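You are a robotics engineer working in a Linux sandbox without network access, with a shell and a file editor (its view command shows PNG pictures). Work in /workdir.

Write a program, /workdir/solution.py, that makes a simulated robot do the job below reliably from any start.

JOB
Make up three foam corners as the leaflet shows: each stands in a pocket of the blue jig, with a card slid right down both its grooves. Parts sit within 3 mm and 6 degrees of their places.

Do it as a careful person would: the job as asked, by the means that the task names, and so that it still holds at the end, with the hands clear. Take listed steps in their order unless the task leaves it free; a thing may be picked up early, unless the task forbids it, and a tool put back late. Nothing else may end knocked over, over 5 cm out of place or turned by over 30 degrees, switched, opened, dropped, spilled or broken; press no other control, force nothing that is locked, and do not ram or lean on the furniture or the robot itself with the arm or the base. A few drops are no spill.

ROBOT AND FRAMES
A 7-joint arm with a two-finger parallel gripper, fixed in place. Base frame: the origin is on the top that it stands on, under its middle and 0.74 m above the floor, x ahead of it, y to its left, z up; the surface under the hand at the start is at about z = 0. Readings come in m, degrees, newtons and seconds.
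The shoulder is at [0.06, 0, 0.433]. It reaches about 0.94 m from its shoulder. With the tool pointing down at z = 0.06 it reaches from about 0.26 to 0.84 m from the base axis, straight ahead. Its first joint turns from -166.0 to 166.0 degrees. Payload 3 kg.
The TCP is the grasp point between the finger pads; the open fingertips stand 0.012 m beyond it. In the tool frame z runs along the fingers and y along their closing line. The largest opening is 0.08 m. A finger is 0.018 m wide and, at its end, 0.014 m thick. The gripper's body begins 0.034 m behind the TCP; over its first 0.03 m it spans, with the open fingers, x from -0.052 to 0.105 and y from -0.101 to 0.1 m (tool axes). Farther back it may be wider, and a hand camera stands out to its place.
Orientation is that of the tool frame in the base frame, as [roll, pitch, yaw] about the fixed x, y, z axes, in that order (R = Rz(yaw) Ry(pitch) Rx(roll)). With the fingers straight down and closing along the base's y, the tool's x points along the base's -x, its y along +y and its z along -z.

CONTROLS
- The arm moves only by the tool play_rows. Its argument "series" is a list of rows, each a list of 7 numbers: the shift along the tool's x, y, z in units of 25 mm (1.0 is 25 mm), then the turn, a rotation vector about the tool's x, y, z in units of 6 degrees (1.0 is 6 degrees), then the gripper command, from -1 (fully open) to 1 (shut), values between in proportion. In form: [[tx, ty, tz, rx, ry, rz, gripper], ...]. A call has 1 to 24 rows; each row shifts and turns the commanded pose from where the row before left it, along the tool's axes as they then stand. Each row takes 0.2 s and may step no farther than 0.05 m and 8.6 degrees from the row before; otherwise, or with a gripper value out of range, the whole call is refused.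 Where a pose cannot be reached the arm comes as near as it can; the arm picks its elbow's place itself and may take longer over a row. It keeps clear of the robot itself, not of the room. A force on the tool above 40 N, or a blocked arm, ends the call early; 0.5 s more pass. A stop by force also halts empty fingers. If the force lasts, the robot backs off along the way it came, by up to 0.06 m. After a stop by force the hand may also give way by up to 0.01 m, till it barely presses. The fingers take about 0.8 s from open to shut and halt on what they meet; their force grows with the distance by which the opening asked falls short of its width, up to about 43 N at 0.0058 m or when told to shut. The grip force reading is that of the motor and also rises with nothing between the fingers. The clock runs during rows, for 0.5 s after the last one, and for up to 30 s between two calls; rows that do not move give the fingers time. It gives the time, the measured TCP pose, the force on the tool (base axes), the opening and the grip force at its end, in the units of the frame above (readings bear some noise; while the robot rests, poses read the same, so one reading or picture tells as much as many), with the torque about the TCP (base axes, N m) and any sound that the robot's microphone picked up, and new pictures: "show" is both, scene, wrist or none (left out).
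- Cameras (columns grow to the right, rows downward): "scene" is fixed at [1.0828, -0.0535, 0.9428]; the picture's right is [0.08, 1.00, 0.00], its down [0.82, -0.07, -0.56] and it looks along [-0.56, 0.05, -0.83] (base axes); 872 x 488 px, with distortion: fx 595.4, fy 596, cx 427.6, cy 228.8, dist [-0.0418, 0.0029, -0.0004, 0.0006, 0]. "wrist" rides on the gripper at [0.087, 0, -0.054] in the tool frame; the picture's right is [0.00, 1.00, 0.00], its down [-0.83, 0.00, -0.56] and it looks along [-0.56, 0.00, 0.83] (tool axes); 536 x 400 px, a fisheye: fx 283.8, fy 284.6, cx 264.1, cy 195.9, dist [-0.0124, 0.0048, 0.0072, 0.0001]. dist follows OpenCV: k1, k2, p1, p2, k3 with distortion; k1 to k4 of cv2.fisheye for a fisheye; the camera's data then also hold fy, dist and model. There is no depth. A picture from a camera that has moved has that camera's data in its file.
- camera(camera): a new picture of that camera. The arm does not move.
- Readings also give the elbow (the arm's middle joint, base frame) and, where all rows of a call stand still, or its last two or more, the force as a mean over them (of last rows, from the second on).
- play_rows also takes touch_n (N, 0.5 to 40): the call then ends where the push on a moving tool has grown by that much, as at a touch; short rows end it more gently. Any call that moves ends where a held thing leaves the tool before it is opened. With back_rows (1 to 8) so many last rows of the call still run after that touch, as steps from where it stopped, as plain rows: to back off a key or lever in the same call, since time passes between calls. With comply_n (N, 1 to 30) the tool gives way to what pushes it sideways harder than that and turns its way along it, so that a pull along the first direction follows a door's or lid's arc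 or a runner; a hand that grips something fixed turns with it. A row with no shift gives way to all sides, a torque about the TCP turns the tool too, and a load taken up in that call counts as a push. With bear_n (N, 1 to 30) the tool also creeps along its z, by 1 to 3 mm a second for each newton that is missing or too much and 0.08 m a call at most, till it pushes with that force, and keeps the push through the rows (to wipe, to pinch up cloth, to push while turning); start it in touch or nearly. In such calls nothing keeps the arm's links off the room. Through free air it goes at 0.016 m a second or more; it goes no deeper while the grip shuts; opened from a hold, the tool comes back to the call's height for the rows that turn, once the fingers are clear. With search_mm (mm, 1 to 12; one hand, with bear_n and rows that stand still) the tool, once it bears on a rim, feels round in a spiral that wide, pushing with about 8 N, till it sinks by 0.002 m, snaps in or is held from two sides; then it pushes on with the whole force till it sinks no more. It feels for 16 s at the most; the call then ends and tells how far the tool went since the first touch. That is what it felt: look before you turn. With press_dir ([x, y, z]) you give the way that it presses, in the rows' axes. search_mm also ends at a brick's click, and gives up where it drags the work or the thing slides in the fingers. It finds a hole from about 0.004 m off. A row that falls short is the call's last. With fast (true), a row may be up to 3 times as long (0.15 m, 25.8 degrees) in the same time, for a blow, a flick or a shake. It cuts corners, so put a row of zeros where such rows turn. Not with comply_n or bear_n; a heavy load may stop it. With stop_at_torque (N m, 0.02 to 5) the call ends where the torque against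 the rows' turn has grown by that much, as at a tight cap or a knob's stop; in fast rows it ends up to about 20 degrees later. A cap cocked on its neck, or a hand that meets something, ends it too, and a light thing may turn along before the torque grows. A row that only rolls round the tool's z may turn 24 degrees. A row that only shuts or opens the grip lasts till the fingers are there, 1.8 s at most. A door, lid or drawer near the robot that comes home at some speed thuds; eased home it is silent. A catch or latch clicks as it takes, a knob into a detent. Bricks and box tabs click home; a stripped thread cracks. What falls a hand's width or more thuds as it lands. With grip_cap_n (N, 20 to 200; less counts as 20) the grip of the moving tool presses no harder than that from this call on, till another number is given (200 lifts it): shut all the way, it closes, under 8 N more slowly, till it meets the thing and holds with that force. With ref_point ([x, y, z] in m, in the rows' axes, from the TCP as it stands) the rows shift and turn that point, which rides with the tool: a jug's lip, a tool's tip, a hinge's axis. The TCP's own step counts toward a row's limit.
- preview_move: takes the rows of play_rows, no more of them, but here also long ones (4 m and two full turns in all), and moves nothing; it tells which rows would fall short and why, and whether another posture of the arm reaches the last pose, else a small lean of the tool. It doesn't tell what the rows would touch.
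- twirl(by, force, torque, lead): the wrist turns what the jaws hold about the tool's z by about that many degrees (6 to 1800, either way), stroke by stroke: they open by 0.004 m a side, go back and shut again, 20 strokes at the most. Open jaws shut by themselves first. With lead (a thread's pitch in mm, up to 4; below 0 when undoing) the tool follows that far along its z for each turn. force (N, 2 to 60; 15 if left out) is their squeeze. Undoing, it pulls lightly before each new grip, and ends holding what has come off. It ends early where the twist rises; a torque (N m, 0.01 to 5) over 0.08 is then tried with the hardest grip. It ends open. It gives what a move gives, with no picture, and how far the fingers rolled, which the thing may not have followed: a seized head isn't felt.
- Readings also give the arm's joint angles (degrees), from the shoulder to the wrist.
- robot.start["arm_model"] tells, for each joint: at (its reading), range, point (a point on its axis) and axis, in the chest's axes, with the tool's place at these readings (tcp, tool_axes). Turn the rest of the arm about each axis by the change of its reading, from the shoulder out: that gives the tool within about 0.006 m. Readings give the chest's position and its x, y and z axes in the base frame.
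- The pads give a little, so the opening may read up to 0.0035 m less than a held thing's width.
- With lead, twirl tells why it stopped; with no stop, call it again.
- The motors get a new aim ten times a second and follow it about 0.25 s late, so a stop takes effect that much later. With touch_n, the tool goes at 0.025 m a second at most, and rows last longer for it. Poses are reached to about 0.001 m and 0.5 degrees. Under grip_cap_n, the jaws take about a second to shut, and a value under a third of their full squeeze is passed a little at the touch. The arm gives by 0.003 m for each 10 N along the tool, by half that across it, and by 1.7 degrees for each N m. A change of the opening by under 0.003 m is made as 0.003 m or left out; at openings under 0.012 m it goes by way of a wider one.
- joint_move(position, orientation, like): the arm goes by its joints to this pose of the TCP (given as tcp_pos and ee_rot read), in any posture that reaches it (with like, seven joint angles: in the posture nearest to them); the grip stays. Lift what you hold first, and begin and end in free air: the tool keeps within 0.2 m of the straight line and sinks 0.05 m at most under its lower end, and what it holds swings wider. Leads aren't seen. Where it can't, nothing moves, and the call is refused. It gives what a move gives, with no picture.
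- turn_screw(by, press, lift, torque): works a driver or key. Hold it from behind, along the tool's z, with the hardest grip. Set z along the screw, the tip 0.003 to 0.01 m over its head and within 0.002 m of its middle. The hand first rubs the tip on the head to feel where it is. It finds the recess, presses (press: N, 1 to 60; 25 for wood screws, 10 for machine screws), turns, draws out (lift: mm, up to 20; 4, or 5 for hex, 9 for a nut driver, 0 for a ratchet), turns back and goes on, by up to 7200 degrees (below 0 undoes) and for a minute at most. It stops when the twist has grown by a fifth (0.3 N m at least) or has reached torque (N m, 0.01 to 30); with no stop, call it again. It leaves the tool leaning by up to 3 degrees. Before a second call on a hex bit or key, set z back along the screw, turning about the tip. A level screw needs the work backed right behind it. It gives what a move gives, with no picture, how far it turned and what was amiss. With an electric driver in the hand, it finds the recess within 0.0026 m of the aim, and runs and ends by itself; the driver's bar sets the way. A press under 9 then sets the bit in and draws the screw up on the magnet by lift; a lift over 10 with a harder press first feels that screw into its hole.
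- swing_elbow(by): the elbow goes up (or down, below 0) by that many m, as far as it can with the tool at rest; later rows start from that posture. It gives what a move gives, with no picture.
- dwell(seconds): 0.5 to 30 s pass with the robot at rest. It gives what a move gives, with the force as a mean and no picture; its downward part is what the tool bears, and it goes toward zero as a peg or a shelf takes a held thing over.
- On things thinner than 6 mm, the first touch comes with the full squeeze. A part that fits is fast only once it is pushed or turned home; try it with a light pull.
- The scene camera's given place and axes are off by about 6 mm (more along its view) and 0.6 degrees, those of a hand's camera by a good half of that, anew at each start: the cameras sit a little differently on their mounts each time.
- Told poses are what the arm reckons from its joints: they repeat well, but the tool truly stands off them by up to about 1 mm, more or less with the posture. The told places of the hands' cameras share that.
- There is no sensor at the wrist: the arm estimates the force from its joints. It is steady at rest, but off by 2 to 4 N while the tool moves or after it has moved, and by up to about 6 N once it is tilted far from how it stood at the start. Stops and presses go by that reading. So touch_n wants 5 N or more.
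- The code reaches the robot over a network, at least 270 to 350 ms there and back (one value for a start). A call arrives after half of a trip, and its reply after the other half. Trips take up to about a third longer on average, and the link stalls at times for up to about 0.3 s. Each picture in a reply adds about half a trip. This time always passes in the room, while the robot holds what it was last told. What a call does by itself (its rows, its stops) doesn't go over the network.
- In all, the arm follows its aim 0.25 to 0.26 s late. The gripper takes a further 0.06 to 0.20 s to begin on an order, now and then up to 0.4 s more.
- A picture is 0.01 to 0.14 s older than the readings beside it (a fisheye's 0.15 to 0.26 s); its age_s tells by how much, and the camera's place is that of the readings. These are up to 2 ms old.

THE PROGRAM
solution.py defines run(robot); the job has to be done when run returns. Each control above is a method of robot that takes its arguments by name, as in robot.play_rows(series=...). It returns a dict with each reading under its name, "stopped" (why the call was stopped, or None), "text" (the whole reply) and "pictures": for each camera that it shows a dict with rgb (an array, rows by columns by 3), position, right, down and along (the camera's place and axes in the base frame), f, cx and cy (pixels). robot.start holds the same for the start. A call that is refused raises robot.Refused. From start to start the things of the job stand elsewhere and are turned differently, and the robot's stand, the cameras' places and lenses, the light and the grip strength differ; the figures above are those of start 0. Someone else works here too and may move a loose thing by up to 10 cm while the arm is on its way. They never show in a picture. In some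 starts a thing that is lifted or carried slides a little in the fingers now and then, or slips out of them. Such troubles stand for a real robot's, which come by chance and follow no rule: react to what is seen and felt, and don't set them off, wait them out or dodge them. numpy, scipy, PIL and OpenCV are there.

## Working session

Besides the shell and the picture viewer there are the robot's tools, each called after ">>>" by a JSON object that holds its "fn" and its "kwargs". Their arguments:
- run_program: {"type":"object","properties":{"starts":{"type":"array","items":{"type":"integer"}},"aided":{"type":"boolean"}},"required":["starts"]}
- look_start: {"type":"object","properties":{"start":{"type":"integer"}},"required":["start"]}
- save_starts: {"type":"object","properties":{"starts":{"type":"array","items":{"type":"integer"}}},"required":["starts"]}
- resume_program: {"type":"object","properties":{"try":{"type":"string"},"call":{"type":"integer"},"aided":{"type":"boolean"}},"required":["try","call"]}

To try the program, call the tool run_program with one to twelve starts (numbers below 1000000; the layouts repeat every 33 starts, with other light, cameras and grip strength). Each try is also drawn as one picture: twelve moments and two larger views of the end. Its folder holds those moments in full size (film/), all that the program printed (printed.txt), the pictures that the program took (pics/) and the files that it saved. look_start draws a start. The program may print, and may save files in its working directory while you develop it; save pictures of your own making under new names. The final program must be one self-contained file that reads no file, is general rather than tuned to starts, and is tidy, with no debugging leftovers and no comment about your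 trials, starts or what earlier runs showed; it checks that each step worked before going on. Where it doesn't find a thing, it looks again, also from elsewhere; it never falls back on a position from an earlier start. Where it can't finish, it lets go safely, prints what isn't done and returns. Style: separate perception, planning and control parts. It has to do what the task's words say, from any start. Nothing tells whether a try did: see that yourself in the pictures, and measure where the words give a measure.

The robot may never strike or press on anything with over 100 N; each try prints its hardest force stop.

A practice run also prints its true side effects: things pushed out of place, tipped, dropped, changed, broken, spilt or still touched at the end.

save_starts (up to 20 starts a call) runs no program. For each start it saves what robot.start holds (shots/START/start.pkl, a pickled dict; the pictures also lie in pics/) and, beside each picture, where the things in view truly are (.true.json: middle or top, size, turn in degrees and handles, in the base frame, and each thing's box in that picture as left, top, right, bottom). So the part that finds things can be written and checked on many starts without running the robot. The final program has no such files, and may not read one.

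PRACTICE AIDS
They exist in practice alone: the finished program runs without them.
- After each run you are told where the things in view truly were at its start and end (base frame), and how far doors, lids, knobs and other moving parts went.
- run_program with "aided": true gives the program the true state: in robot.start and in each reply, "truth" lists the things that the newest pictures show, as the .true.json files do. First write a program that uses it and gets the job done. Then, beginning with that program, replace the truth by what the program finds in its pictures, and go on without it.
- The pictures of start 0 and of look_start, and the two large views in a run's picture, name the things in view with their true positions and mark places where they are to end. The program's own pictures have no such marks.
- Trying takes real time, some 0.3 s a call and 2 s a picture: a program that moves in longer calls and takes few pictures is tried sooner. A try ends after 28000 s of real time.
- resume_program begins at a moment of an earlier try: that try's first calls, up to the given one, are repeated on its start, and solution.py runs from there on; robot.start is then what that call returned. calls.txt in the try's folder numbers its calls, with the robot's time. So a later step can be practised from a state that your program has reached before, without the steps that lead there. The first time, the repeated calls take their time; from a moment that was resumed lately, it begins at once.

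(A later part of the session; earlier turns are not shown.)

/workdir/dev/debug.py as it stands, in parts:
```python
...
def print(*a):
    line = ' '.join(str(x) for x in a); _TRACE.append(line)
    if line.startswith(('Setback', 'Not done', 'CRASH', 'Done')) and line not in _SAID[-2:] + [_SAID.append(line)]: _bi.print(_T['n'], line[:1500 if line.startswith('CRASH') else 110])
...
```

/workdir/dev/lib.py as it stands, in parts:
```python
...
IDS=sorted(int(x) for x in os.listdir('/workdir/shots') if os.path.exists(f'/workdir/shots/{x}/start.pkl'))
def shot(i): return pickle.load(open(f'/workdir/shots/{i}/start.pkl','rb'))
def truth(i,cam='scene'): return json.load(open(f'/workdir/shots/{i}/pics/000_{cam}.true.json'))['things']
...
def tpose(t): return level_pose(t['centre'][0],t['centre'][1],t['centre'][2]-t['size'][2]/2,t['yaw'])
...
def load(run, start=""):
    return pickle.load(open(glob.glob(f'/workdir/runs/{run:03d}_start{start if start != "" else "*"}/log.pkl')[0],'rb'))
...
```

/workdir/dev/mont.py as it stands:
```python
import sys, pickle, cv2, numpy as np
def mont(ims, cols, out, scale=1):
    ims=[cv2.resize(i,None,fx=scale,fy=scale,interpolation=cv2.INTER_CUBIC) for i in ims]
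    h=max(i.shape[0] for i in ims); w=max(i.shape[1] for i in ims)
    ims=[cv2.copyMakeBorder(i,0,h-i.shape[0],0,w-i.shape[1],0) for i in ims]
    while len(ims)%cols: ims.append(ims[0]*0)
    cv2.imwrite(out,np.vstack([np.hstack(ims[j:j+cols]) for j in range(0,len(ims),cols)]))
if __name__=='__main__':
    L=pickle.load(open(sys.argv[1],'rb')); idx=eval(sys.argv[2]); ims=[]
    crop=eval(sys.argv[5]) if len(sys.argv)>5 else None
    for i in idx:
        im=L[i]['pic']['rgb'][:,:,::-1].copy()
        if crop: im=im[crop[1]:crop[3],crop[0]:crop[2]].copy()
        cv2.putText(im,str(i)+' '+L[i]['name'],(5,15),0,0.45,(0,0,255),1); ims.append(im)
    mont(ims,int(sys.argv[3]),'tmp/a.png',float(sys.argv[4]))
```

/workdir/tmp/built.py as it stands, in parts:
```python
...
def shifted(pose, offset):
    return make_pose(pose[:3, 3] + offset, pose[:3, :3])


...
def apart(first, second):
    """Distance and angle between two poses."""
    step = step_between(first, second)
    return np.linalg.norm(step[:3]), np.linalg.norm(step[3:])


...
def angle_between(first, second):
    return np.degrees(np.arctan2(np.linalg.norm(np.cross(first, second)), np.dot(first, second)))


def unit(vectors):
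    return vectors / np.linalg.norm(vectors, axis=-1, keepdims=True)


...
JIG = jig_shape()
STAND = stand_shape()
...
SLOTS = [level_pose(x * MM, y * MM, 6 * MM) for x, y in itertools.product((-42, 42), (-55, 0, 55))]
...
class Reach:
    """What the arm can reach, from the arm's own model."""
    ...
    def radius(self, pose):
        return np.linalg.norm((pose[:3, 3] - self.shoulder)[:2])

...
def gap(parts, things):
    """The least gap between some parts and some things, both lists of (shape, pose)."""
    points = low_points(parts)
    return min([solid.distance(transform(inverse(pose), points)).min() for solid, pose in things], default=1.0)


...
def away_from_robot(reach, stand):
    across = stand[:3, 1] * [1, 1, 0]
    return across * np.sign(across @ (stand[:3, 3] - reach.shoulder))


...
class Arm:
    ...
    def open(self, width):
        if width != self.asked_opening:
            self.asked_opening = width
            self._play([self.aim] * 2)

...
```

```bash
cd /workdir; cat src/g_job.py; cat dev/debug.py dev/lib.py dev/build.sh dev/show.py dev/tr.sh dev/sub.py
```

```text
# ======================================================================================
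# The job
# ======================================================================================

SETBACKS, STEPS = 6, 16
PLACE_TOLERANCE, TURN_TOLERANCE, HEIGHT_TOLERANCE = 2.0 * MM, 3.5, 2.5 * MM
OVER_NEIGHBOURS, OVER_FENCES = 112 * MM, 24 * MM
CARD_HOVER, CARD_LIFT, CARD_RELEASE, RAIL_GRIP = 0.115, 0.178, 0.129, 0.022
LEAST_OPENING = {FOAM: 10 * MM, CARD: 0.35 * MM, STAND: 6 * MM}


class Job:
    """The steps of the job. Each checks its outcome and raises Trouble where that isn't right."""

    def __init__(self, robot):
        self.reach, self.world = Reach(robot.start), World()
        self.arm = Arm(robot, self.reach)
        self.eyes = Eyes(self.arm, robot.start)
        self.scout = Scout(self.arm, self.reach, self.eyes, self.world)
        self.held = self.in_hand = self.as_pinched = None
        self.stand_shift = np.zeros(3)

    def insist(self, step, *arguments):
        """Repeat a step till it has nothing left to do, from a safe height after a setback; gives whether it got so far."""
        setbacks = 0
        for _ in range(STEPS):
            try:
                if not step(*arguments):
                    return True
            except Trouble as trouble:
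                print(f"Setback: {trouble}.")
                self.withdraw()
                setbacks += 1
                if setbacks == SETBACKS:
                    break
        return False

    def withdraw(self):
        if not self.holds():
            self.held = None
        try:
            if self.arm.aim[2, 3] < TRAVEL_HEIGHT:
                self.arm.move(shifted(self.arm.aim, 0.04 * UP), stride=10 * MM)
            self.arm.travel(self.reach.kept_out(at_height(self.arm.aim, max(self.arm.aim[2, 3], CARRY_HEIGHT))))
        except Trouble:
            self.arm.straighten()

    # ---- Holding

    def holds(self):
        return self.held is not None and self.arm.opening > LEAST_OPENING[self.held]

    def take(self, solid, in_hand):
        self.arm.pinch(CARD_SQUEEZE if solid is CARD else FOAM_SQUEEZE)
        self.held, self.in_hand, self.as_pinched = solid, in_hand, in_hand

    def look_with_load(self):
        """A view from the hand, and the held thing as it shows there."""
        view = self.eyes.wrist()
        if not self.holds():
            raise Trouble("the fingers hold nothing")
        if self.held is FOAM:
            pose = fit_held_corner(view, view.tool @ self.in_hand)
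        else:
            pose = fit_held_card(view, view.tool @ self.as_pinched)
        if pose is not None:
            self.in_hand = inverse(view.tool) @ pose
        return view, [(self.held, view.tool @ self.in_hand)]

    def tool_for(self, pose, height=0.0):
        """The pose of the tool that puts the held thing at a height above a pose."""
        return shifted(pose, height * UP) @ inverse(self.in_hand)

    def either_way_round(self, place):
        """A place for the held card, turned the way round that suits the wrist."""
        return max((place @ level_pose(0, 0, 0, flip) for flip in (0, 180)),
                   key=lambda pose: self.reach.roll_spare(self.tool_for(pose)))

    def release(self):
        self.arm.open({FOAM: FOAM_OPENING, CARD: 10 * MM}.get(self.held, CARD_OPENING))
        self.held = None
        self.arm.move(backed_off(self.arm.aim, 0.045), stride=20 * MM)

    def empty_hand(self):
        if self.held is FOAM:
            self.rest_corner()
        elif self.held is CARD:
            self.return_card()

    # ---- Corners

    def grip_corner(self, foam, grasp):
        """Pinch a corner's wall; gives where the corner stood."""
        self.arm.open(FOAM_OPENING)
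        self.arm.travel(backed_off(foam @ grasp.tool, 0.05))
        foam = self.scout.confirm(self.eyes.wrist(), FOAM, foam, doubts(4, 2, 2, 3))
        if foam is None:
            raise Trouble("the corner isn't where it was")
        self.arm.move(backed_off(foam @ grasp.tool, 0.035))
        if self.arm.feel(foam @ grasp.tool) > 3 * MM:
            raise Trouble("the fingers met something on the way to the corner")
        self.take(FOAM, grasp.held)
        return foam

    def pick_corner(self, seat):
        world = self.world
        for foam in self.scout.find_corners():
            grasp = plan_grasp(self.reach, foam, seat, world.things(foam))
            if grasp is not None:
                break
        else:
            raise Trouble("no loose corner can be gripped")
        world.vacated.append(self.grip_corner(foam, grasp))
        world.loose = [pose for pose in world.loose if pose is not foam]
        self.arm.move(shifted(self.arm.aim, 0.02 * UP), stride=10 * MM)
        self.arm.move(self.reach.within(at_height(self.arm.aim, CARRY_HEIGHT)), stride=25 * MM)
        self.look_with_load()

    def rest_corner(self):
        """Stand the held corner on a free place."""
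        world = self.world
        place = plan_resting_place(self.reach, self.arm.aim @ self.in_hand, self.in_hand,
                                   [world.jig, *world.vacated[:3]], world.things())
        if place is None:
            raise Trouble("there is no free place to stand the corner on")
        self.arm.travel(self.tool_for(place, 0.02), CARRY_HEIGHT)
        self.look_with_load()
        self.arm.feel(self.tool_for(place, -7 * MM), 2 * MM)
        world.loose.append(self.arm.tool @ self.in_hand)
        self.release()

    def seat_corner(self, pocket):
        """Bring a corner down into a pocket, looking at both on the way, and let it go there."""
        world = self.world
        if self.held is not FOAM:
            self.empty_hand()
            self.pick_corner(world.seat(pocket))
        if not can_seat(self.reach, self.tool_for(world.seat(pocket)), world.things()):
            return self.rest_corner()
        self.arm.travel(self.tool_for(world.seat(pocket), OVER_NEIGHBOURS), CARRY_HEIGHT)
        for height, doubt in ((OVER_NEIGHBOURS, 3), (OVER_FENCES, 1)):
            self.arm.move(self.tool_for(world.seat(pocket), height))
            view, load = self.look_with_load()
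            jig = self.scout.confirm(view, JIG, world.jig, doubts(doubt, 1, 0.2, 1), load, POSSIBLE)
            if jig is None:
                self.withdraw()
                self.scout.find_jig()
                raise Trouble("the jig wasn't where it had been")
            world.jig = jig
        self.arm.move(self.tool_for(world.seat(pocket), OVER_FENCES - 2 * MM))
        self.arm.feel(self.tool_for(world.seat(pocket), -0.5 * MM))
        foam = self.look_with_load()[1][0][1]
        if (foam - world.seat(pocket))[2, 3] > 4 * MM:
            raise Trouble("the corner doesn't go down into its pocket")
        world.seated[pocket] = foam
        self.release()

    def centre_corner(self, pocket):
        """Slide a corner to the middle of its pocket by one of its walls, whose card the pinch takes along."""
        world = self.world
        foam, seat = world.seated[pocket], world.seat(pocket)
        grasp = plan_grasp(self.reach, foam, seat, [thing for thing in world.things(foam) if thing[0] is not CARD])
        if grasp is None or grasp.skew:
            raise Trouble("the corner can't be gripped in its pocket")
        self.grip_corner(foam, grasp)
        inward = -GROOVES[grasp.wall][:3, 1] * MM * ((pocket, grasp.wall) in world.faced)
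        self.arm.feel(self.tool_for(seat @ make_pose(inward)))
        world.seated[pocket] = seat
        self.release()

    # ---- The stand

    def slots_by_radius(self, slots):
        return sorted(slots, key=lambda slot: self.reach.radius(self.world.stand @ SLOTS[slot]))

    def slot_grasp(self, slot):
        corners = [thing for thing in self.world.things() if thing[0] is FOAM]
        return plan_card_grasp(self.reach, self.world.stand @ SLOTS[slot], corners)

    def confirm_stand(self, view, load=()):
        stand = self.scout.confirm(view, STAND, self.world.stand, doubts(3, 0.5, 0.1, 2), load, 0.6)
        if stand is None:
            self.scout.find_stand([self.world.stand])
            raise Trouble("the card stand wasn't where it had been")
        self.world.stand = stand

    def grip_at_slot(self, slot):
        """Pinch the card in a slot, or the slot's rails where it is empty."""
        stocked = slot in self.world.stocked
        self.arm.open(CARD_OPENING)
        self.arm.travel(self.reach.kept_out(at_height(self.slot_grasp(slot)[0], TRAVEL_HEIGHT)))
        self.confirm_stand(self.eyes.wrist())
        tool, in_hand = self.slot_grasp(slot)
        self.arm.move(at_height(tool, CARD_HOVER if stocked else RAIL_GRIP + 0.03))
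        if self.arm.feel(tool if stocked else at_height(tool, RAIL_GRIP)) > 3 * MM:
            raise Trouble("the fingers met something on the way to the stand")
        self.take(CARD if stocked else STAND, in_hand)
        if not self.holds():
            self.world.stocked.discard(slot)
            raise Trouble("the fingers found nothing at the slot")

    def slide_stand(self, offset):
        """Move the stand by its outermost card, or by a slot's rails where no card is left."""
        world = self.world
        self.grip_at_slot(self.slots_by_radius(world.stocked or range(len(SLOTS)))[-1])
        start = self.arm.tool
        try:
            self.arm.move(shifted(self.arm.aim, offset), stride=8 * MM)
        finally:
            moved = (self.arm.tool - start)[:3, 3] * [1, 1, 0]
            world.stand, self.stand_shift = shifted(world.stand, moved), self.stand_shift + moved
            self.release()

    def make_room(self):
        """Draw the stand away from the robot's body where the hand can't get at all its cards."""
        world = self.world
        slots = self.slots_by_radius(world.stocked)
        if self.reach.radius(world.stand @ SLOTS[slots[0]]) < CARD_RADIUS - 0.015 and not self.stand_shift.any():
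            view = self.scout.find_stand([world.stand])
            free = table_beyond(view, world.stand, away_from_robot(self.reach, world.stand))
            others = [thing for thing in world.things(world.stand) if thing[0] is not CARD]
            shift = plan_stand_shift(self.reach, world.stand, slots, free, others)
            if np.linalg.norm(shift) > 0.012:
                self.slide_stand(shift)

    def put_stand_back(self):
        if np.linalg.norm(self.stand_shift) > 0.012:
            self.slide_stand(-self.stand_shift)
            self.confirm_stand(self.scout.look_at(self.world.stand))
            return True

    # ---- Cards

    def pick_card(self):
        world = self.world
        if not world.stocked:
            raise Trouble("no card is left in the stand")
        self.make_room()
        slot = self.slots_by_radius(world.stocked)[0]
        self.grip_at_slot(slot)
        try:
            self.arm.move(shifted(self.arm.aim, 0.025 * UP), stride=10 * MM)
            lifted = at_height(self.arm.aim, CARD_LIFT if len(world.stocked) > 1 else CARD_HOVER)
            self.arm.move(self.reach.at_radius(lifted, self.reach.radius(lifted) + 0.02), stride=25 * MM)
        finally:
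            if self.holds():
                world.stocked.remove(slot)
        if not self.holds():
            raise Trouble("the card has slipped from the fingers")

    def return_card(self):
        """Stand the held card in an empty slot, feeling for it to either side."""
        world = self.world
        slot = self.slots_by_radius(set(range(len(SLOTS))) - world.stocked)[-1]
        self.arm.travel(self.tool_for(self.either_way_round(world.stand @ SLOTS[slot]), 0.1), CARRY_HEIGHT)
        self.confirm_stand(*self.look_with_load())
        for aside in (0, 0.7, -0.7, 1.4, -1.4, 2.1, -2.1):
            place = self.either_way_round(world.stand @ SLOTS[slot] @ make_pose((0, aside * MM, 0)))
            self.arm.move(self.tool_for(place, 0.023))
            if self.arm.feel(self.tool_for(place, 2 * MM), 2 * MM) < 5 * MM:
                world.stocked.add(slot)
                return self.release()
        raise Trouble("the card doesn't go into its slot")

    def face_wall(self, pocket, groove):
        """Slide a card down a groove, lined up by eye; where it catches, try a little to either side."""
        world = self.world
        if self.held is not CARD:
            self.empty_hand()
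            self.pick_card()
        way = inverse(world.seated[pocket]) @ self.either_way_round(world.seated[pocket] @ GROOVES[groove])

        def tool_for(height, off_wall=0.0, along=0.0):
            offset = make_pose(GROOVES[groove][:3, :3] @ [along, -off_wall, 0])
            return self.tool_for(world.seated[pocket] @ offset @ way, height)

        def line_up(height):
            self.arm.move(tool_for(height, 2 * MM))
            view, load = self.look_with_load()
            foam = self.scout.confirm(view, FOAM, world.seated[pocket], doubts(3, 1, 0.4, 2), load)
            if foam is None:
                self.withdraw()
                self.scout.find_jig()
                raise Trouble("the corner wasn't where it had been")
            world.seated[pocket] = foam

        self.arm.travel(tool_for(0.108, 2 * MM), CARRY_HEIGHT)
        line_up(0.108)
        for along in (0, 2 * MM, -2 * MM):
            line_up(0.089)
            self.arm.move(tool_for(0.086, 2 * MM, along))
            if self.arm.feel(tool_for(0.077, 2 * MM, along), 2 * MM) < 3 * MM:
                self.arm.move(tool_for(0.077, 0, along))
                if (self.arm.feel(tool_for(0.065, 0, along), 1.5 * MM) < 3 * MM
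                        and self.arm.feel(at_height(tool_for(0.0, 0, along), CARD_RELEASE), 5 * MM) < 3 * MM):
                    world.faced.add((pocket, groove))
                    return self.release()
            self.arm.move(tool_for(0.086, 0, along), stride=10 * MM)
        raise Trouble("the card doesn't go into its groove")

    def press_card(self, pocket, groove, proud):
        """Push a card that stands proud right down with the shut fingertips."""
        card = self.world.seated[pocket] @ GROOVES[groove]
        tool = plan_card_grasp(self.reach, card, [])[0]
        top = card[2, 3] + CARD_HEIGHT + FINGERTIP
        self.arm.open(0.0)
        self.arm.travel(at_height(tool, top + proud + 0.01))
        self.arm.feel(at_height(tool, top), 2 * MM, 15)
        self.arm.move(backed_off(self.arm.aim, 0.03))

    # ---- The whole

    def advance(self, pocket):
        """Do the next thing that a pocket needs; gives whether it needed anything."""
        world = self.world
        if pocket not in world.seated:
            self.seat_corner(pocket)
            return True
        if self.held is None:
            offset, prouds = self.scout.inspect(pocket)
            if np.linalg.norm(offset[:2]) > PLACE_TOLERANCE or abs(offset[5]) > TURN_TOLERANCE:
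                self.centre_corner(pocket)
                return True
            for groove, proud in prouds.items():
                if proud > HEIGHT_TOLERANCE:
                    self.press_card(pocket, groove, proud)
                    return True
        for groove in range(len(GROOVES)):
            if (pocket, groove) not in world.faced:
                self.face_wall(pocket, groove)
                return True
        if self.held is not None:
            self.empty_hand()
            return True
        return False

    def work(self):
        """Make up the corners one after another, then go over them again; gives what isn't done."""
        if not self.insist(self.scout.survey):
            return ["the jig and the card stand weren't both found, so no corner is made up"]
        for _ in range(2):
            undone = [f"the corner in pocket {pocket + 1} isn't made up"
                      for pocket in range(len(POCKETS)) if not self.insist(self.advance, pocket)]
        if not self.insist(self.empty_hand):
            undone.append("the hand still holds a part")
        elif not self.insist(self.put_stand_back):
            undone.append("the card stand isn't back in its place")
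        return undone


def run(robot):
    job = Job(robot)
    undone = job.work()
    job.withdraw()
    print("Not done: " + "; ".join(undone) + "." if undone else "Done: three corners are made up.")


# ---- development tracing
import pickle as _pk, time as _tm, traceback as _tb, sys as _sys
np.set_printoptions(precision=1, suppress=True, linewidth=200)
import builtins as _bi
_TRACE = []; _SAID = []
def print(*a):
    line = ' '.join(str(x) for x in a); _TRACE.append(line)
    if line.startswith(('Setback', 'Not done', 'CRASH', 'Done')) and line not in _SAID[-2:] + [_SAID.append(line)]: _bi.print(_T['n'], line[:1500 if line.startswith('CRASH') else 110])
_LOG = []; _T = {'truth': None, 'n': 0, 'time': 0}
_NAMES = {id(JIG): 'corner jig', id(FOAM): 'grooved foam corner', id(STAND): 'card stand', id(CARD): 'kraft facing card'}
def _pp(p): return '(%.1f %.1f %.1f y%.1f t%.1f)' % (*(p[:3, 3] * 1e3), yaw_of(p), angle_between(p[:3, 2], UP))
def _vs(solid, pose):
    ts = [t for t in (_T['truth'] or []) if t['name'] == _NAMES.get(id(solid))]
    if not ts: return ''
    c = transform(pose, solid.middle); t = min(ts, key=lambda t: np.linalg.norm(c - t['centre']))
    return ' err %s %.1f' % ((c - t['centre']) * 1e3, (yaw_of(pose) - t['yaw'] + 90) % 180 - 90)
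class _Robot:
    def __init__(s, r): s.r = r; s.start = r.start; s.Refused = r.Refused
    def __getattr__(s, name):
        def call(**kw):
            rep = getattr(s.r, name)(**kw); _T['n'] += 1; _T['time'] = rep.get('time', _T['time'])
            if rep.get('truth'): _T['truth'] = rep['truth']
            f = _sys._getframe(1); who = []
            while f and len(who) < 4:
                if not f.f_code.co_name.startswith(('_', '<')): who.append(f.f_code.co_name)
                f = f.f_back
            if 'tcp_pos' in rep:
                extra = [l for l in rep['text'].split('\n') if not l.startswith(('time','tcp_pos','ee_rot','ft_f','torque','gripper_w','grasp_f','joint','elbow','chest','stopped','mean force'))]
                print('%d %.0fs %s n%d p%s r%s w%.1f F%s q%s %s %s' % (_T['n'], rep['time'], '<'.join(who[:3]), len(kw.get('series', [])), np.array(rep['tcp_pos']) * 1e3, rep['ee_rot'], rep['gripper_width'] * 1e3,
                      rep['ft_force'], np.round(rep['joint angles']).astype(int), 'STOP ' + rep['stopped'][:150] if rep['stopped'] else '', ' | '.join(e[:120] for e in extra if e and 'pics/' not in e and 'picture' not in e)))
            else: print(_T['n'], name, rep['text'][:300])
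            return rep
        return call
def _wrap_view(name):
    old = getattr(Eyes, name)
    def new(s):
        v = old(s); v.index = len(_LOG)
        _LOG.append(dict(cam=name, name=_sys._getframe(1).f_code.co_name, pic=s.arm.reply['pictures'][name], cast=v.cast, told=v.told, error=(inverse(v.told) @ v.pose) if v.calibrated else None, tool=v.tool, opening=s.arm.opening, truth=_T['truth'], call=_T['n'], fits=[]))
        print('   VIEW', v.index, name); return v
    setattr(Eyes, name, new)
_wrap_view('wrist'); _wrap_view('scene')
_locate, _find, _fhc, _cal, _pg = locate, find_things, fit_held_card, Eyes.calibrate, plan_grasp
_depth = [0]
def _keep(view, solid, pose, merit, guess=None, others=()):
    if hasattr(view, 'index'): _LOG[view.index]['fits'].append(dict(name=_NAMES.get(id(solid)), pose=pose, merit=merit, guess=guess, others=[(_NAMES.get(id(s)), p) for s, p in others]))
def locate(view, solid, guess, doubt, others=(), *a, **k):
    pose, merit = _locate(view, solid, guess, doubt, others, *a, **k)
    if not _depth[0]:
        st = step_between(guess, pose); _keep(view, solid, pose, merit, guess, others)
        print('   locate', _NAMES.get(id(solid)), _pp(pose), 'merit %.2f' % merit, 'moved', st[:3] * 1e3, st[3:], _vs(solid, pose))
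    return pose, merit
def find_things(view, kind, *a, **k):
    _depth[0] += 1; t = _tm.time(); out = _find(view, kind, *a, **k); _depth[0] -= 1
    for p, m in out[:4 if kind is FOAMS else 2]:
        if m > 0.3: print('   find', _NAMES.get(id(kind.solid)), _pp(p), 'merit %.2f' % m, _vs(kind.solid, p), '%.1fs' % (_tm.time() - t)); _keep(view, kind.solid, p, m)
    return out
def fit_held_card(view, card, *a, **k):
    out = _fhc(view, card, *a, **k)
    if out is None: print('   held card None', _vs(CARD, card)); _keep(view, CARD, card, 0, card)
    else: st = step_between(card, out); print('   held card moved', st[:3] * 1e3, st[3:], _vs(CARD, out)); _keep(view, CARD, out, 1, card)
    return out
def _calibrate(s, *a):
    jig = _cal(s, *a); st = step_between(np.eye(4), s.mount_error)
    print('   calibrated', st[:3] * 1e3, np.round(st[3:], 2).tolist(), _pp(jig), _vs(JIG, jig)); return jig
Eyes.calibrate = _calibrate
def plan_grasp(reach, foam, *a, **k):
    out = _pg(reach, foam, *a, **k); print('   grasp', out and (out.choice, 'spare %.1f' % (reach.spare(foam @ out.tool) * 1e3))); return out
_insp = Scout.inspect
def _inspect(s, pocket):
    o, p = _insp(s, pocket); print('   OFFSET', pocket, o[:3] * 1e3, o[3:], {g: round(float(v) * 1e3) for g, v in p.items()}); return o, p
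Scout.inspect = _inspect
_ins = Job.insist
def _insist(s, step, *a):
    def logged(*a):
        try: return step(*a)
        except Trouble as t:
            if 'left the tool' in str(t) or 'hold nothing' in str(t) or 'slipped' in str(t):
                at = s.arm.tool; print('Setback DROP', 'foam' if s.held is FOAM else 'card', (at[:3, 3] * 1e3).round())
                try:
                    s.withdraw()
                    for sw in (0, 70, -70): s.scout.look_at(at_height(at, 0.02), sw, 0.22)
                except Trouble as u: print('look failed', u)
                for x in _T['truth'] or []:
                    if 2 < x.get('tilt', 0) > 5: print('Setback LIES', x['name'][:12], x['centre'], x['yaw'], x['tilt'], x['foot_top_z'])
            raise
    return _ins(s, logged, *a)
Job.insist = _insist
_run = run
def run(robot):
    try: _run(_Robot(robot))
    except Exception: print('CRASH', _tb.format_exc())
    _pk.dump(_LOG, open('log.pkl', 'wb')); open('trace.txt', 'w').write('\n'.join(_TRACE) + '\n')
import glob, os, json, pickle, sys
src=''.join(open(f).read() for f in sorted(glob.glob('/workdir/src/*.py')))
open('/workdir/tmp/built.py','w').write(src)
exec(compile(src,'/workdir/tmp/built.py','exec'))
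sys.path.insert(0,'/workdir/dev')
from mont import mont
IDS=sorted(int(x) for x in os.listdir('/workdir/shots') if os.path.exists(f'/workdir/shots/{x}/start.pkl'))
def shot(i): return pickle.load(open(f'/workdir/shots/{i}/start.pkl','rb'))
def truth(i,cam='scene'): return json.load(open(f'/workdir/shots/{i}/pics/000_{cam}.true.json'))['things']
SOL={'corner jig':JIG,'grooved foam corner':FOAM,'card stand':STAND,'kraft facing card':CARD}
def tpose(t): return level_pose(t['centre'][0],t['centre'][1],t['centre'][2]-t['size'][2]/2,t['yaw'])
def draw(view,items,scale=2,crop=None,label='',others=()):
    im=cv2.resize(np.clip(view.image,0,255).astype(np.uint8)[:,:,::-1],None,fx=scale,fy=scale,interpolation=cv2.INTER_CUBIC)
    for k,(s,p) in enumerate(items):
        for u in visible_edges(view,s,p,[o for j,o in enumerate(items) if j!=k]+list(others))[1]:
            cv2.circle(im,tuple(np.round((u+.5)*scale-.5).astype(int)),1 if scale>1.9 else 0,(0,0,255),-1)
    if crop: im=im[int(crop[1]*scale):int(crop[3]*scale),int(crop[0]*scale):int(crop[2]*scale)].copy()
    cv2.putText(im,str(label),(4,14),0,.5,(0,255,255),1)
    return im
np.set_printoptions(precision=2,suppress=True,linewidth=170)
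def load(run, start=""):
    return pickle.load(open(glob.glob(f'/workdir/runs/{run:03d}_start{start if start != "" else "*"}/log.pkl')[0],'rb'))
def lview(e):
    v=View(e['pic'],e['cast'],e['told'],e['error'],e['tool'],e['opening']); return v
def lfits(e): return [(SOL[f['name']],f['pose']) for f in e['fits']]
#!/bin/bash
cd /workdir
if [ "$1" = final ]; then cat src/*.py > solution.py; else cat src/*.py dev/debug.py > solution.py; fi
python3 -c "import ast;ast.parse(open('/workdir/solution.py').read())" && wc -l solution.py
# show.py run[_start] "[views]" cols scale "(crop)" [nofit]
exec(open('/workdir/dev/lib.py').read())
a=sys.argv[1].split('_')
L=load(int(a[0]),*a[1:]); idx=eval(sys.argv[2]); sc=float(sys.argv[4]); crop=eval(sys.argv[5]) if len(sys.argv)>5 else None
ims=[draw(lview(L[i]),[] if len(sys.argv)>6 else lfits(L[i]),sc,crop,f"{i} {L[i]['name']}") for i in idx]
mont(ims,int(sys.argv[3]),'/workdir/tmp/a.png')
#!/bin/bash
# tr.sh run_start from_call to_call
f=/workdir/runs/$(printf %03d ${1%_*})_start${1#*_}/trace.txt
awk -v a=$2 -v b=$3 '/^[0-9]+ /{n=$1} n>=a && n<=b' $f | grep -v -E "picture<|preview_move" | sed -E 's/grooved foam corner/foam/; s/<insist//; s/<run//; s/  +/ /g' | cut -c1-${4:-190}
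def sub(p, *pairs):
    s=open(p).read()
    for a,b in zip(pairs[::2],pairs[1::2]):
        assert s.count(a)==1,(p,a,s.count(a))
        s=s.replace(a,b)
    open(p,'w').write(s)
```

View /workdir/start0/pics/000_scene.png

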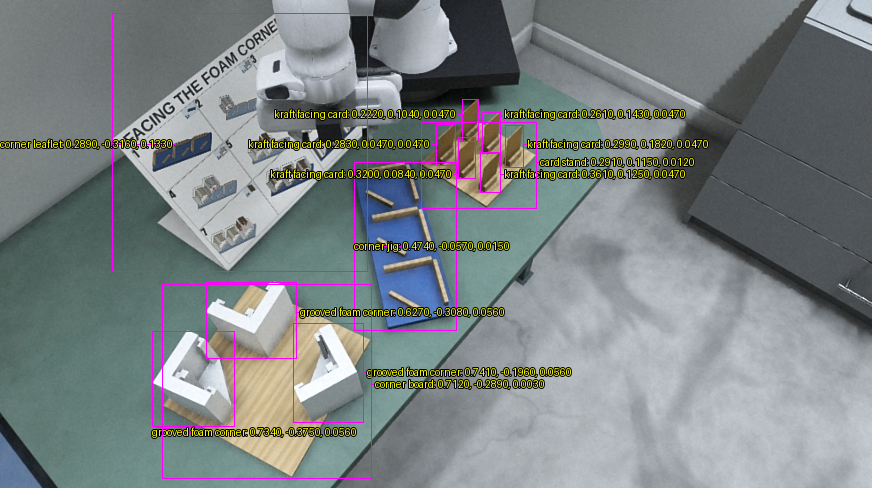

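```bash
cd /workdir; cat dev/tkraft.py dev/tplan.py; cat shots/1/pics/000_scene.true.json | python3 -c "
import json,sys
for t in json.load(sys.stdin)['things']: print(t)
"; ls runs | tail -20
```

```text
exec(open('/workdir/dev/lib.py').read())
def warm(v):
    r,g,b=np.moveaxis(np.log(v.image+4)-v.cast,-1,0); return np.dstack([r-b,r-g,g]).astype(np.float32)
def skin(v,solid,pose,others):
    eye=transform(inverse(pose),v.eye); keep=np.sum(solid.skin_normals*unit(eye-solid.skin),axis=1)>.3
    keep[keep]=~solid.hides(solid.skin[keep],eye); keep[keep]=v.sees(transform(pose,solid.skin[keep]),others)
    return v.sample(warm(v),v.project(transform(pose,solid.skin[keep])))
q=lambda a,k=0:'%.2f %.2f %.2f'%tuple(np.percentile(np.concatenate(a)[:,k],[10,50,90])) if len(a) else '-'
for run,st in [(19,s) for s in (1,2,5,7,8,9,10,11,14,15,16,17)]+[(18,13),(18,6),(15,0),(15,4),(15,12),(14,26)]:
    L=load(run,st); W=[];K=[];G=[];E=[]
    for i,e in enumerate(L[:26]):
        if e['cam']!='wrist': continue
        fs=[f for f in e['fits'] if f['name']=='card stand' and f['merit']>.68]
        if fs and e['name']=='look_at' and not W:
            v=lview(e); p=fs[0]['pose']; cs=cards_in(p,range(6))
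            W.append(skin(v,STAND,p,cs)); K+=[skin(v,*c,[(STAND,p)]+cs[:k]+cs[k+1:]) for k,c in enumerate(cs)]
        fs=[f for f in e['fits'] if 'foam' in f['name'] and f['guess'] is not None]
        if fs and e['name']=='look_at':
            v=lview(e)
            for g in (0,1):
                c=fs[0]['pose']@GROOVES[g]; there=any(np.linalg.norm(transform(c,CARD.middle)-t['centre'])<.006 for t in e['truth'])
                pts=np.array([[x*MM,MM,z*MM] for x in(-8,0,8) for z in range(55,76,4)])
                (G if there else E).append(v.sample(warm(v),v.project(transform(c,pts))))
    print(st,'wood',q(W),'| stand cards',q(K),'| groove card',q(G),'| empty',q(E),'| lum',q(W,2)[5:9],q(K,2)[5:9])
exec(open('dev/lib.py').read())
import time
for i in IDS:
    d=shot(i); R=Reach(d); T=truth(i); jig=[tpose(t) for t in T if t['name']=='corner jig'][0]
    F=sorted([tpose(t) for t in T if t['name']=='grooved foam corner'],key=R.radius); s=f'{i:2d}'; t0=time.time()
    for k,f in enumerate(F):
        things=[(FOAM,p) for p in F[k+1:]]+[(JIG,jig)]+[(FOAM,jig@POCKETS[j]) for j in range(k)]
        g=plan_grasp(R,f,jig@POCKETS[k],things)
        if not g: s+=' | NONE'; continue
        D=can_seat(R,jig@POCKETS[k]@inverse(g.held),things)
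        c=g.choice; s+=' | w%d s%2d u%d p%3d k%3d %s sp%3.0f r%.2f'%(c[0],c[1],c[2]*1e3,c[3],c[4],'D' if D else 'R',R.spare(f@g.tool)*1e3,R.radius(jig@POCKETS[k]@inverse(g.held)))
        if not D:
            p=plan_resting_place(R,f,g.held,F+[jig],things); s+=' rest'+('NONE' if p is None else '%.0f'%(apart(p,f)[0]*1e3))
    print(s,'%.1fs'%(time.time()-t0))
{'name': 'corner jig', 'centre': [0.388, 0.298, 0.015], 'size': [0.345, 0.12, 0.03], 'yaw': -55.0, 'tilt': 0, 'foot_top_z': [0.0, 0.03], 'box': [335, 204, 500, 290]}
{'name': 'grooved foam corner', 'centre': [0.742, 0.226, 0.056], 'size': [0.09, 0.09, 0.1], 'yaw': -177.0, 'tilt': 0, 'foot_top_z': [0.006, 0.106], 'box': [279, 340, 347, 420]}
{'name': 'kraft facing card', 'centre': [0.117, 0.344, 0.047], 'size': [0.051, 0.002, 0.082], 'yaw': 180.0, 'tilt': 2, 'foot_top_z': [0.006, 0.088], 'box': [461, 135, 469, 171]}
{'name': 'kraft facing card', 'centre': [0.117, 0.285, 0.047], 'size': [0.051, 0.002, 0.082], 'yaw': 180.0, 'tilt': 2, 'foot_top_z': [0.006, 0.088], 'box': [439, 130, 445, 166]}
{'name': 'grooved foam corner', 'centre': [0.616, 0.23, 0.056], 'size': [0.09, 0.09, 0.1], 'yaw': -89.0, 'tilt': 0, 'foot_top_z': [0.006, 0.106], 'box': [313, 287, 381, 355]}
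{'name': 'kraft facing card', 'centre': [0.117, 0.234, 0.047], 'size': [0.051, 0.002, 0.082], 'yaw': 180.0, 'tilt': 2, 'foot_top_z': [0.006, 0.088], 'box': [419, 127, 426, 163]}
{'name': 'kraft facing card', 'centre': [0.033, 0.34, 0.047], 'size': [0.051, 0.002, 0.082], 'yaw': 180.0, 'tilt': 2, 'foot_top_z': [0.006, 0.088], 'box': [467, 112, 474, 148]}
{'name': 'grooved foam corner', 'centre': [0.701, 0.424, 0.055], 'size': [0.09, 0.09, 0.1], 'yaw': 18.0, 'tilt': 5, 'foot_top_z': [0.0, 0.11], 'box': [410, 352, 472, 423]}
{'name': 'kraft facing card', 'centre': [0.033, 0.285, 0.047], 'size': [0.051, 0.002, 0.082], 'yaw': 180.0, 'tilt': 2, 'foot_top_z': [0.006, 0.088], 'box': [447, 110, 453, 145]}
{'name': 'kraft facing card', 'centre': [0.033, 0.23, 0.047], 'size': [0.051, 0.002, 0.082], 'yaw': 180.0, 'tilt': 2, 'foot_top_z': [0.006, 0.088], 'box': [426, 106, 432, 141]}
{'name': 'card stand', 'centre': [0.075, 0.287, 0.012], 'size': [0.17, 0.17, 0.024], 'yaw': 180.0, 'tilt': 0, 'foot_top_z': [0.0, 0.024], 'box': [406, 124, 484, 180]}
015_start12
015_start13
015_start4
016_start13
016_start6
017_start6
018_start13
018_start6
019_start1
019_start10
019_start11
019_start14
019_start15
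019_start16
019_start17
019_start2
019_start5
019_start7
019_start8
019_start9
```

```bash
cd /workdir; cat > dev/t6.py <<'E'
exec(open('dev/lib.py').read())
for i in IDS:
    d=shot(i); R=Reach(d); T=truth(i)
    st=[tpose(t) for t in T if t['name']=='card stand']
    if not st: print(i,'no stand'); continue
    st=st[0]; jig=[tpose(t) for t in T if t['name']=='corner jig'][0]
    aw=away_from_robot(R,st); rad=unit((st[:3,3]-R.shoulder)*[1,1,0])
    order=sorted(range(6),key=lambda s:(-round((st@SLOTS[s]-st)[:3,3]@aw/0.055),apart(st@SLOTS[s],jig)[0]))
    need=[]
    for s in order:
        sh=0
        while R.radius(shifted(st,sh*aw)@SLOTS[s])<0.32: sh+=.001
        need.append(round(sh*1e3))
    print(i,'r %.3f'%R.radius(st),'ang %.0f'%angle_between(aw,rad),[round(R.radius(st@SLOTS[s])*1e3) for s in order],need,'gap jig %.0f'%(gap([(STAND,st)],[(JIG,jig)])*1e3), 'jig dir %.0f'%angle_between(aw,(jig-st)[:3,3]))
E
python3 dev/t6.py
```

```text
0 r 0.258 ang 19 [324, 302, 274, 248, 226, 194] [0, 18, 51, 73, 106, 128] gap jig 17 jig dir 88
1 r 0.288 ang 3 [347, 343, 293, 288, 239, 234] [0, 0, 28, 32, 83, 87] gap jig 84 jig dir 88
2 r 0.294 ang 13 [358, 343, 306, 288, 256, 233] [0, 0, 15, 33, 70, 88] gap jig 147 jig dir 85
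4 no stand
5 no stand
6 no stand
7 r 0.355 ang 18 [421, 399, 370, 344, 320, 291] [0, 0, 0, 0, 0, 31] gap jig 32 jig dir 89
8 r 0.329 ang 30 [398, 361, 352, 310, 310, 260] [0, 0, 0, 12, 14, 67] gap jig 80 jig dir 92
9 r 0.343 ang 11 [406, 393, 354, 338, 302, 283] [0, 0, 0, 0, 20, 38] gap jig 114 jig dir 91
10 r 0.337 ang 9 [399, 387, 346, 332, 293, 277] [0, 0, 0, 0, 29, 43] gap jig 130 jig dir 92
11 r 0.368 ang 2 [424, 426, 369, 371, 314, 317] [0, 0, 0, 0, 6, 3] gap jig 113 jig dir 68
12 no stand
13 r 0.211 ang 23 [279, 253, 231, 199, 187, 145] [46, 69, 101, 124, 156, 179] gap jig 32 jig dir 90
14 r 0.343 ang 11 [406, 393, 354, 338, 302, 283] [0, 0, 0, 0, 20, 38] gap jig 34 jig dir 86
15 r 0.356 ang 19 [422, 399, 372, 345, 323, 291] [0, 0, 0, 0, 0, 30] gap jig 41 jig dir 86
16 r 0.356 ang 19 [422, 399, 372, 345, 323, 291] [0, 0, 0, 0, 0, 30] gap jig 157 jig dir 87
17 r 0.356 ang 19 [422, 399, 372, 345, 323, 291] [0, 0, 0, 0, 0, 30] gap jig 32 jig dir 90
18 r 0.211 ang 23 [279, 253, 231, 199, 187, 145] [46, 69, 101, 124, 156, 179] gap jig 78 jig dir 85
19 no stand
20 r 0.309 ang 22 [376, 350, 327, 296, 280, 243] [0, 0, 0, 25, 47, 80] gap jig 10 jig dir 86
21 r 0.343 ang 11 [406, 393, 354, 338, 302, 283] [0, 0, 0, 0, 20, 38] gap jig 106 jig dir 84
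22 r 0.356 ang 19 [422, 399, 372, 345, 323, 291] [0, 0, 0, 0, 0, 30] gap jig 82 jig dir 83
23 no stand
24 r 0.343 ang 11 [406, 393, 354, 338, 302, 283] [0, 0, 0, 0, 20, 38] gap jig 12 jig dir 97
25 r 0.309 ang 22 [376, 350, 327, 296, 280, 243] [0, 0, 0, 25, 47, 80] gap jig 99 jig dir 89
26 r 0.346 ang 11 [409, 396, 356, 341, 304, 286] [0, 0, 0, 0, 17, 35] gap jig 32 jig dir 91
27 no stand
28 r 0.356 ang 19 [422, 399, 372, 345, 323, 291] [0, 0, 0, 0, 0, 30] gap jig 32 jig dir 90
29 no stand
30 r 0.329 ang 13 [393, 377, 341, 322, 290, 267] [0, 0, 0, 0, 33, 53] gap jig 24 jig dir 100
31 r 0.294 ang 13 [358, 343, 306, 288, 255, 233] [0, 0, 15, 33, 70, 88] gap jig 83 jig dir 83
32 r 0.338 ang 3 [396, 393, 342, 338, 288, 283] [0, 0, 0, 0, 33, 37] gap jig 80 jig dir 89
36 r 0.359 ang 24 [426, 397, 377, 344, 331, 292] [0, 0, 0, 0, 0, 30] gap jig 84 jig dir 90
```

```bash
cd /workdir; dev/tr.sh 19_16 120 135 220; python3 dev/show.py 19_1 "[0,5,6]" 2 1.0 None nofit; grep -n "VIEW" runs/019_start1/trace.txt | head -3; python3 - <<'E'
exec(open('/workdir/dev/lib.py').read())
L=load(19,1)
print([(i,e['name'],e['call']) for i,e in enumerate(L)][:70])
E
```

```text
120 258s move<travel<look_at n8 p[753.3 197.7 320.4] r[179.8, -4.3, -164.5] w10.6 F[0.6, 0.6, -0.2] q[18 40 -4 75 3 69 -1] 
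 VIEW 28 wrist
 find foam (882.2 233.7 5.0 y-115.2 t0.1) merit 0.95 err [ 0.1 -0.2 -1. ] -0.2 1.5s
 grasp ((1, 1, np.float64(0.056), -35, -15), 'spare 3.2')
122 262s open<grip_corner<pick_corner n2 p[753.9 197. 320.6] r[179.8, -4.2, -164.3] w46.5 F[0.7, 1.4, 0.0] q[18 40 -4 75 3 69 -1] 
123 265s move<travel<grip_corner n12 p[857.1 272.7 134. ] r[161.9, 33.7, 144.8] w46.5 F[-1.0, -0.9, 0.4] q[ 36 72 -25 66 3 13 61] 
124 266s travel<grip_corner<pick_corner n0 p[857.1 272.3 133.4] r[162.1, 33.8, 144.9] w46.5 F[-2.3, 0.1, -0.4] q[ 33 71 -21 66 -7 13 67] out of reach, approached as far as the arm can: row 1
 VIEW 29 wrist
 locate foam (882.1 234.0 6.5 y-115.3 t0.2) merit 0.93 moved [-0.2 -0.2 1.4] [ 0.1 0.1 -0.1] err [-0. 0.1 0.4] -0.3
126 269s move<grip_corner<pick_corner n1 p[864.9 272.2 123.5] r[161.8, 33.9, 144.3] w46.5 F[-0.8, 0.3, -0.2] q[ 32 75 -21 61 -6 14 68] 
127 272s feel<grip_corner<pick_corner n9 p[886.6 269.5 95. ] r[161.9, 33.9, 144.3] w46.5 F[-1.6, -0.5, 0.1] q[ 27 87 -20 39 -5 22 66] 
128 274s pinch<take<grip_corner n2 p[887.8 273.5 102.8] r[161.7, 34.4, 144.5] w19.5 F[-1.7, 1.4, 9.0] q[ 27 87 -20 40 -5 22 66] 
129 275s move<pick_corner<seat_corner n3 p[886.8 269.8 115.3] r[161.8, 33.9, 144.3] w19.5 F[-2.7, -0.5, -0.1] q[ 28 82 -20 46 -5 20 66] 
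Setback: the arm fell short.
130 277s move<withdraw n4 p[887. 269.9 155.5] r[161.8, 33.9, 144.3] w19.5 F[-1.9, 0.0, 0.1] q[ 29 75 -19 54 -5 20 64] 
131 278s move<travel<withdraw n3 p[887.5 270.8 225.6] r[161.8, 33.9, 144.3] w19.5 F[-1.3, 0.3, 0.0] q[ 31 66 -19 61 -6 22 62] 
132 281s move<travel<rest_corner n8 p[766.7 322.2 115.6] r[179.9, 35.0, 154.6] w19.5 F[-1.2, -0.7, -0.5] q[ 48 65 -28 79 -15 23 78] 
133 282s travel<rest_corner<seat_corner n0 p[766.4 321.8 114.8] r[180.0, 34.9, 154.6] w19.5 F[-0.4, 0.0, 0.1] q[ 46 64 -25 79 -21 24 81] out of reach, approached as far as the arm can: row 1
 VIEW 30 wrist
 locate foam (767.7 282.1 32.4 y-115.3 t5.5) merit 0.86 moved [0.3 7.5 6.8] [ 5.6 -0.6 0. ] err [0.7 0.6 0.1] 0.7
135 287s feel<rest_corner<seat_corner n17 p[766.9 321.4 91.1] r[179.6, 30.3, 154.5] w19.5 F[-0.2, 0.4, 2.6] q[ 41 66 -20 75 -18 25 77] STOP stopped in row 16: the force on the tool changed by as much as was asked; the co
2:   VIEW 0 scene
7:   VIEW 1 wrist
13:   VIEW 2 wrist
[(0, 'survey', 1), (1, 'look_at', 3), (2, 'survey', 6), (3, 'survey', 8), (4, 'survey', 10), (5, 'survey', 12), (6, 'look_at', 15), (7, 'look_at', 19), (8, 'grip_corner', 22), (9, 'look_with_load', 28), (10, 'look_with_load', 31), (11, 'look_with_load', 33), (12, 'look_with_load', 36), (13, 'look_at', 40), (14, 'look_at', 43), (15, 'grip_at_slot', 48), (16, 'grip_at_slot', 57), (17, 'look_with_load', 66), (18, 'look_with_load', 68), (19, 'look_at', 77), (20, 'look_at', 79), (21, 'look_at', 81), (22, 'grip_at_slot', 84), (23, 'look_with_load', 93), (24, 'look_with_load', 95), (25, 'look_at', 104), (26, 'look_at', 106), (27, 'look_at', 108), (28, 'grip_at_slot', 112), (29, 'look_with_load', 120), (30, 'look_with_load', 122), (31, 'look_with_load', 131), (32, 'look_with_load', 140), (33, 'look_with_load',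 151), (34, 'look_with_load', 153), (35, 'look_with_load', 162), (36, 'look_with_load', 171), (37, 'look_with_load', 182), (38, 'look_with_load', 184), (39, 'look_with_load', 193), (40, 'look_with_load', 202), (41, 'look_with_load', 213), (42, 'look_with_load', 215), (43, 'look_with_load', 224), (44, 'look_with_load', 233), (45, 'look_with_load', 244), (46, 'look_with_load', 246), (47, 'look_with_load', 255), (48, 'look_with_load', 264), (49, 'look_with_load', 275), (50, 'look_with_load', 277), (51, 'look_with_load', 286), (52, 'look_with_load', 295), (53, 'look_with_load', 307), (54, 'look_with_load', 340), (55, 'look_with_load', 377), (56, 'look_at', 405), (57, 'grip_corner', 408), (58, 'look_with_load', 414), (59, 'look_with_load', 418), (60, 'look_with_load', 420), (61, 'look_with_load', 423), (62, 'look_at', 428), (63, 'grip_at_slot', 432), (64, 'look_at', 439), (65, 'grip_at_slot', 443), (66, 'look_with_load', 452), (67, 'look_with_load', 454), (68, 'look_at', 464), (69, 'grip_at_slot', 468)]
```

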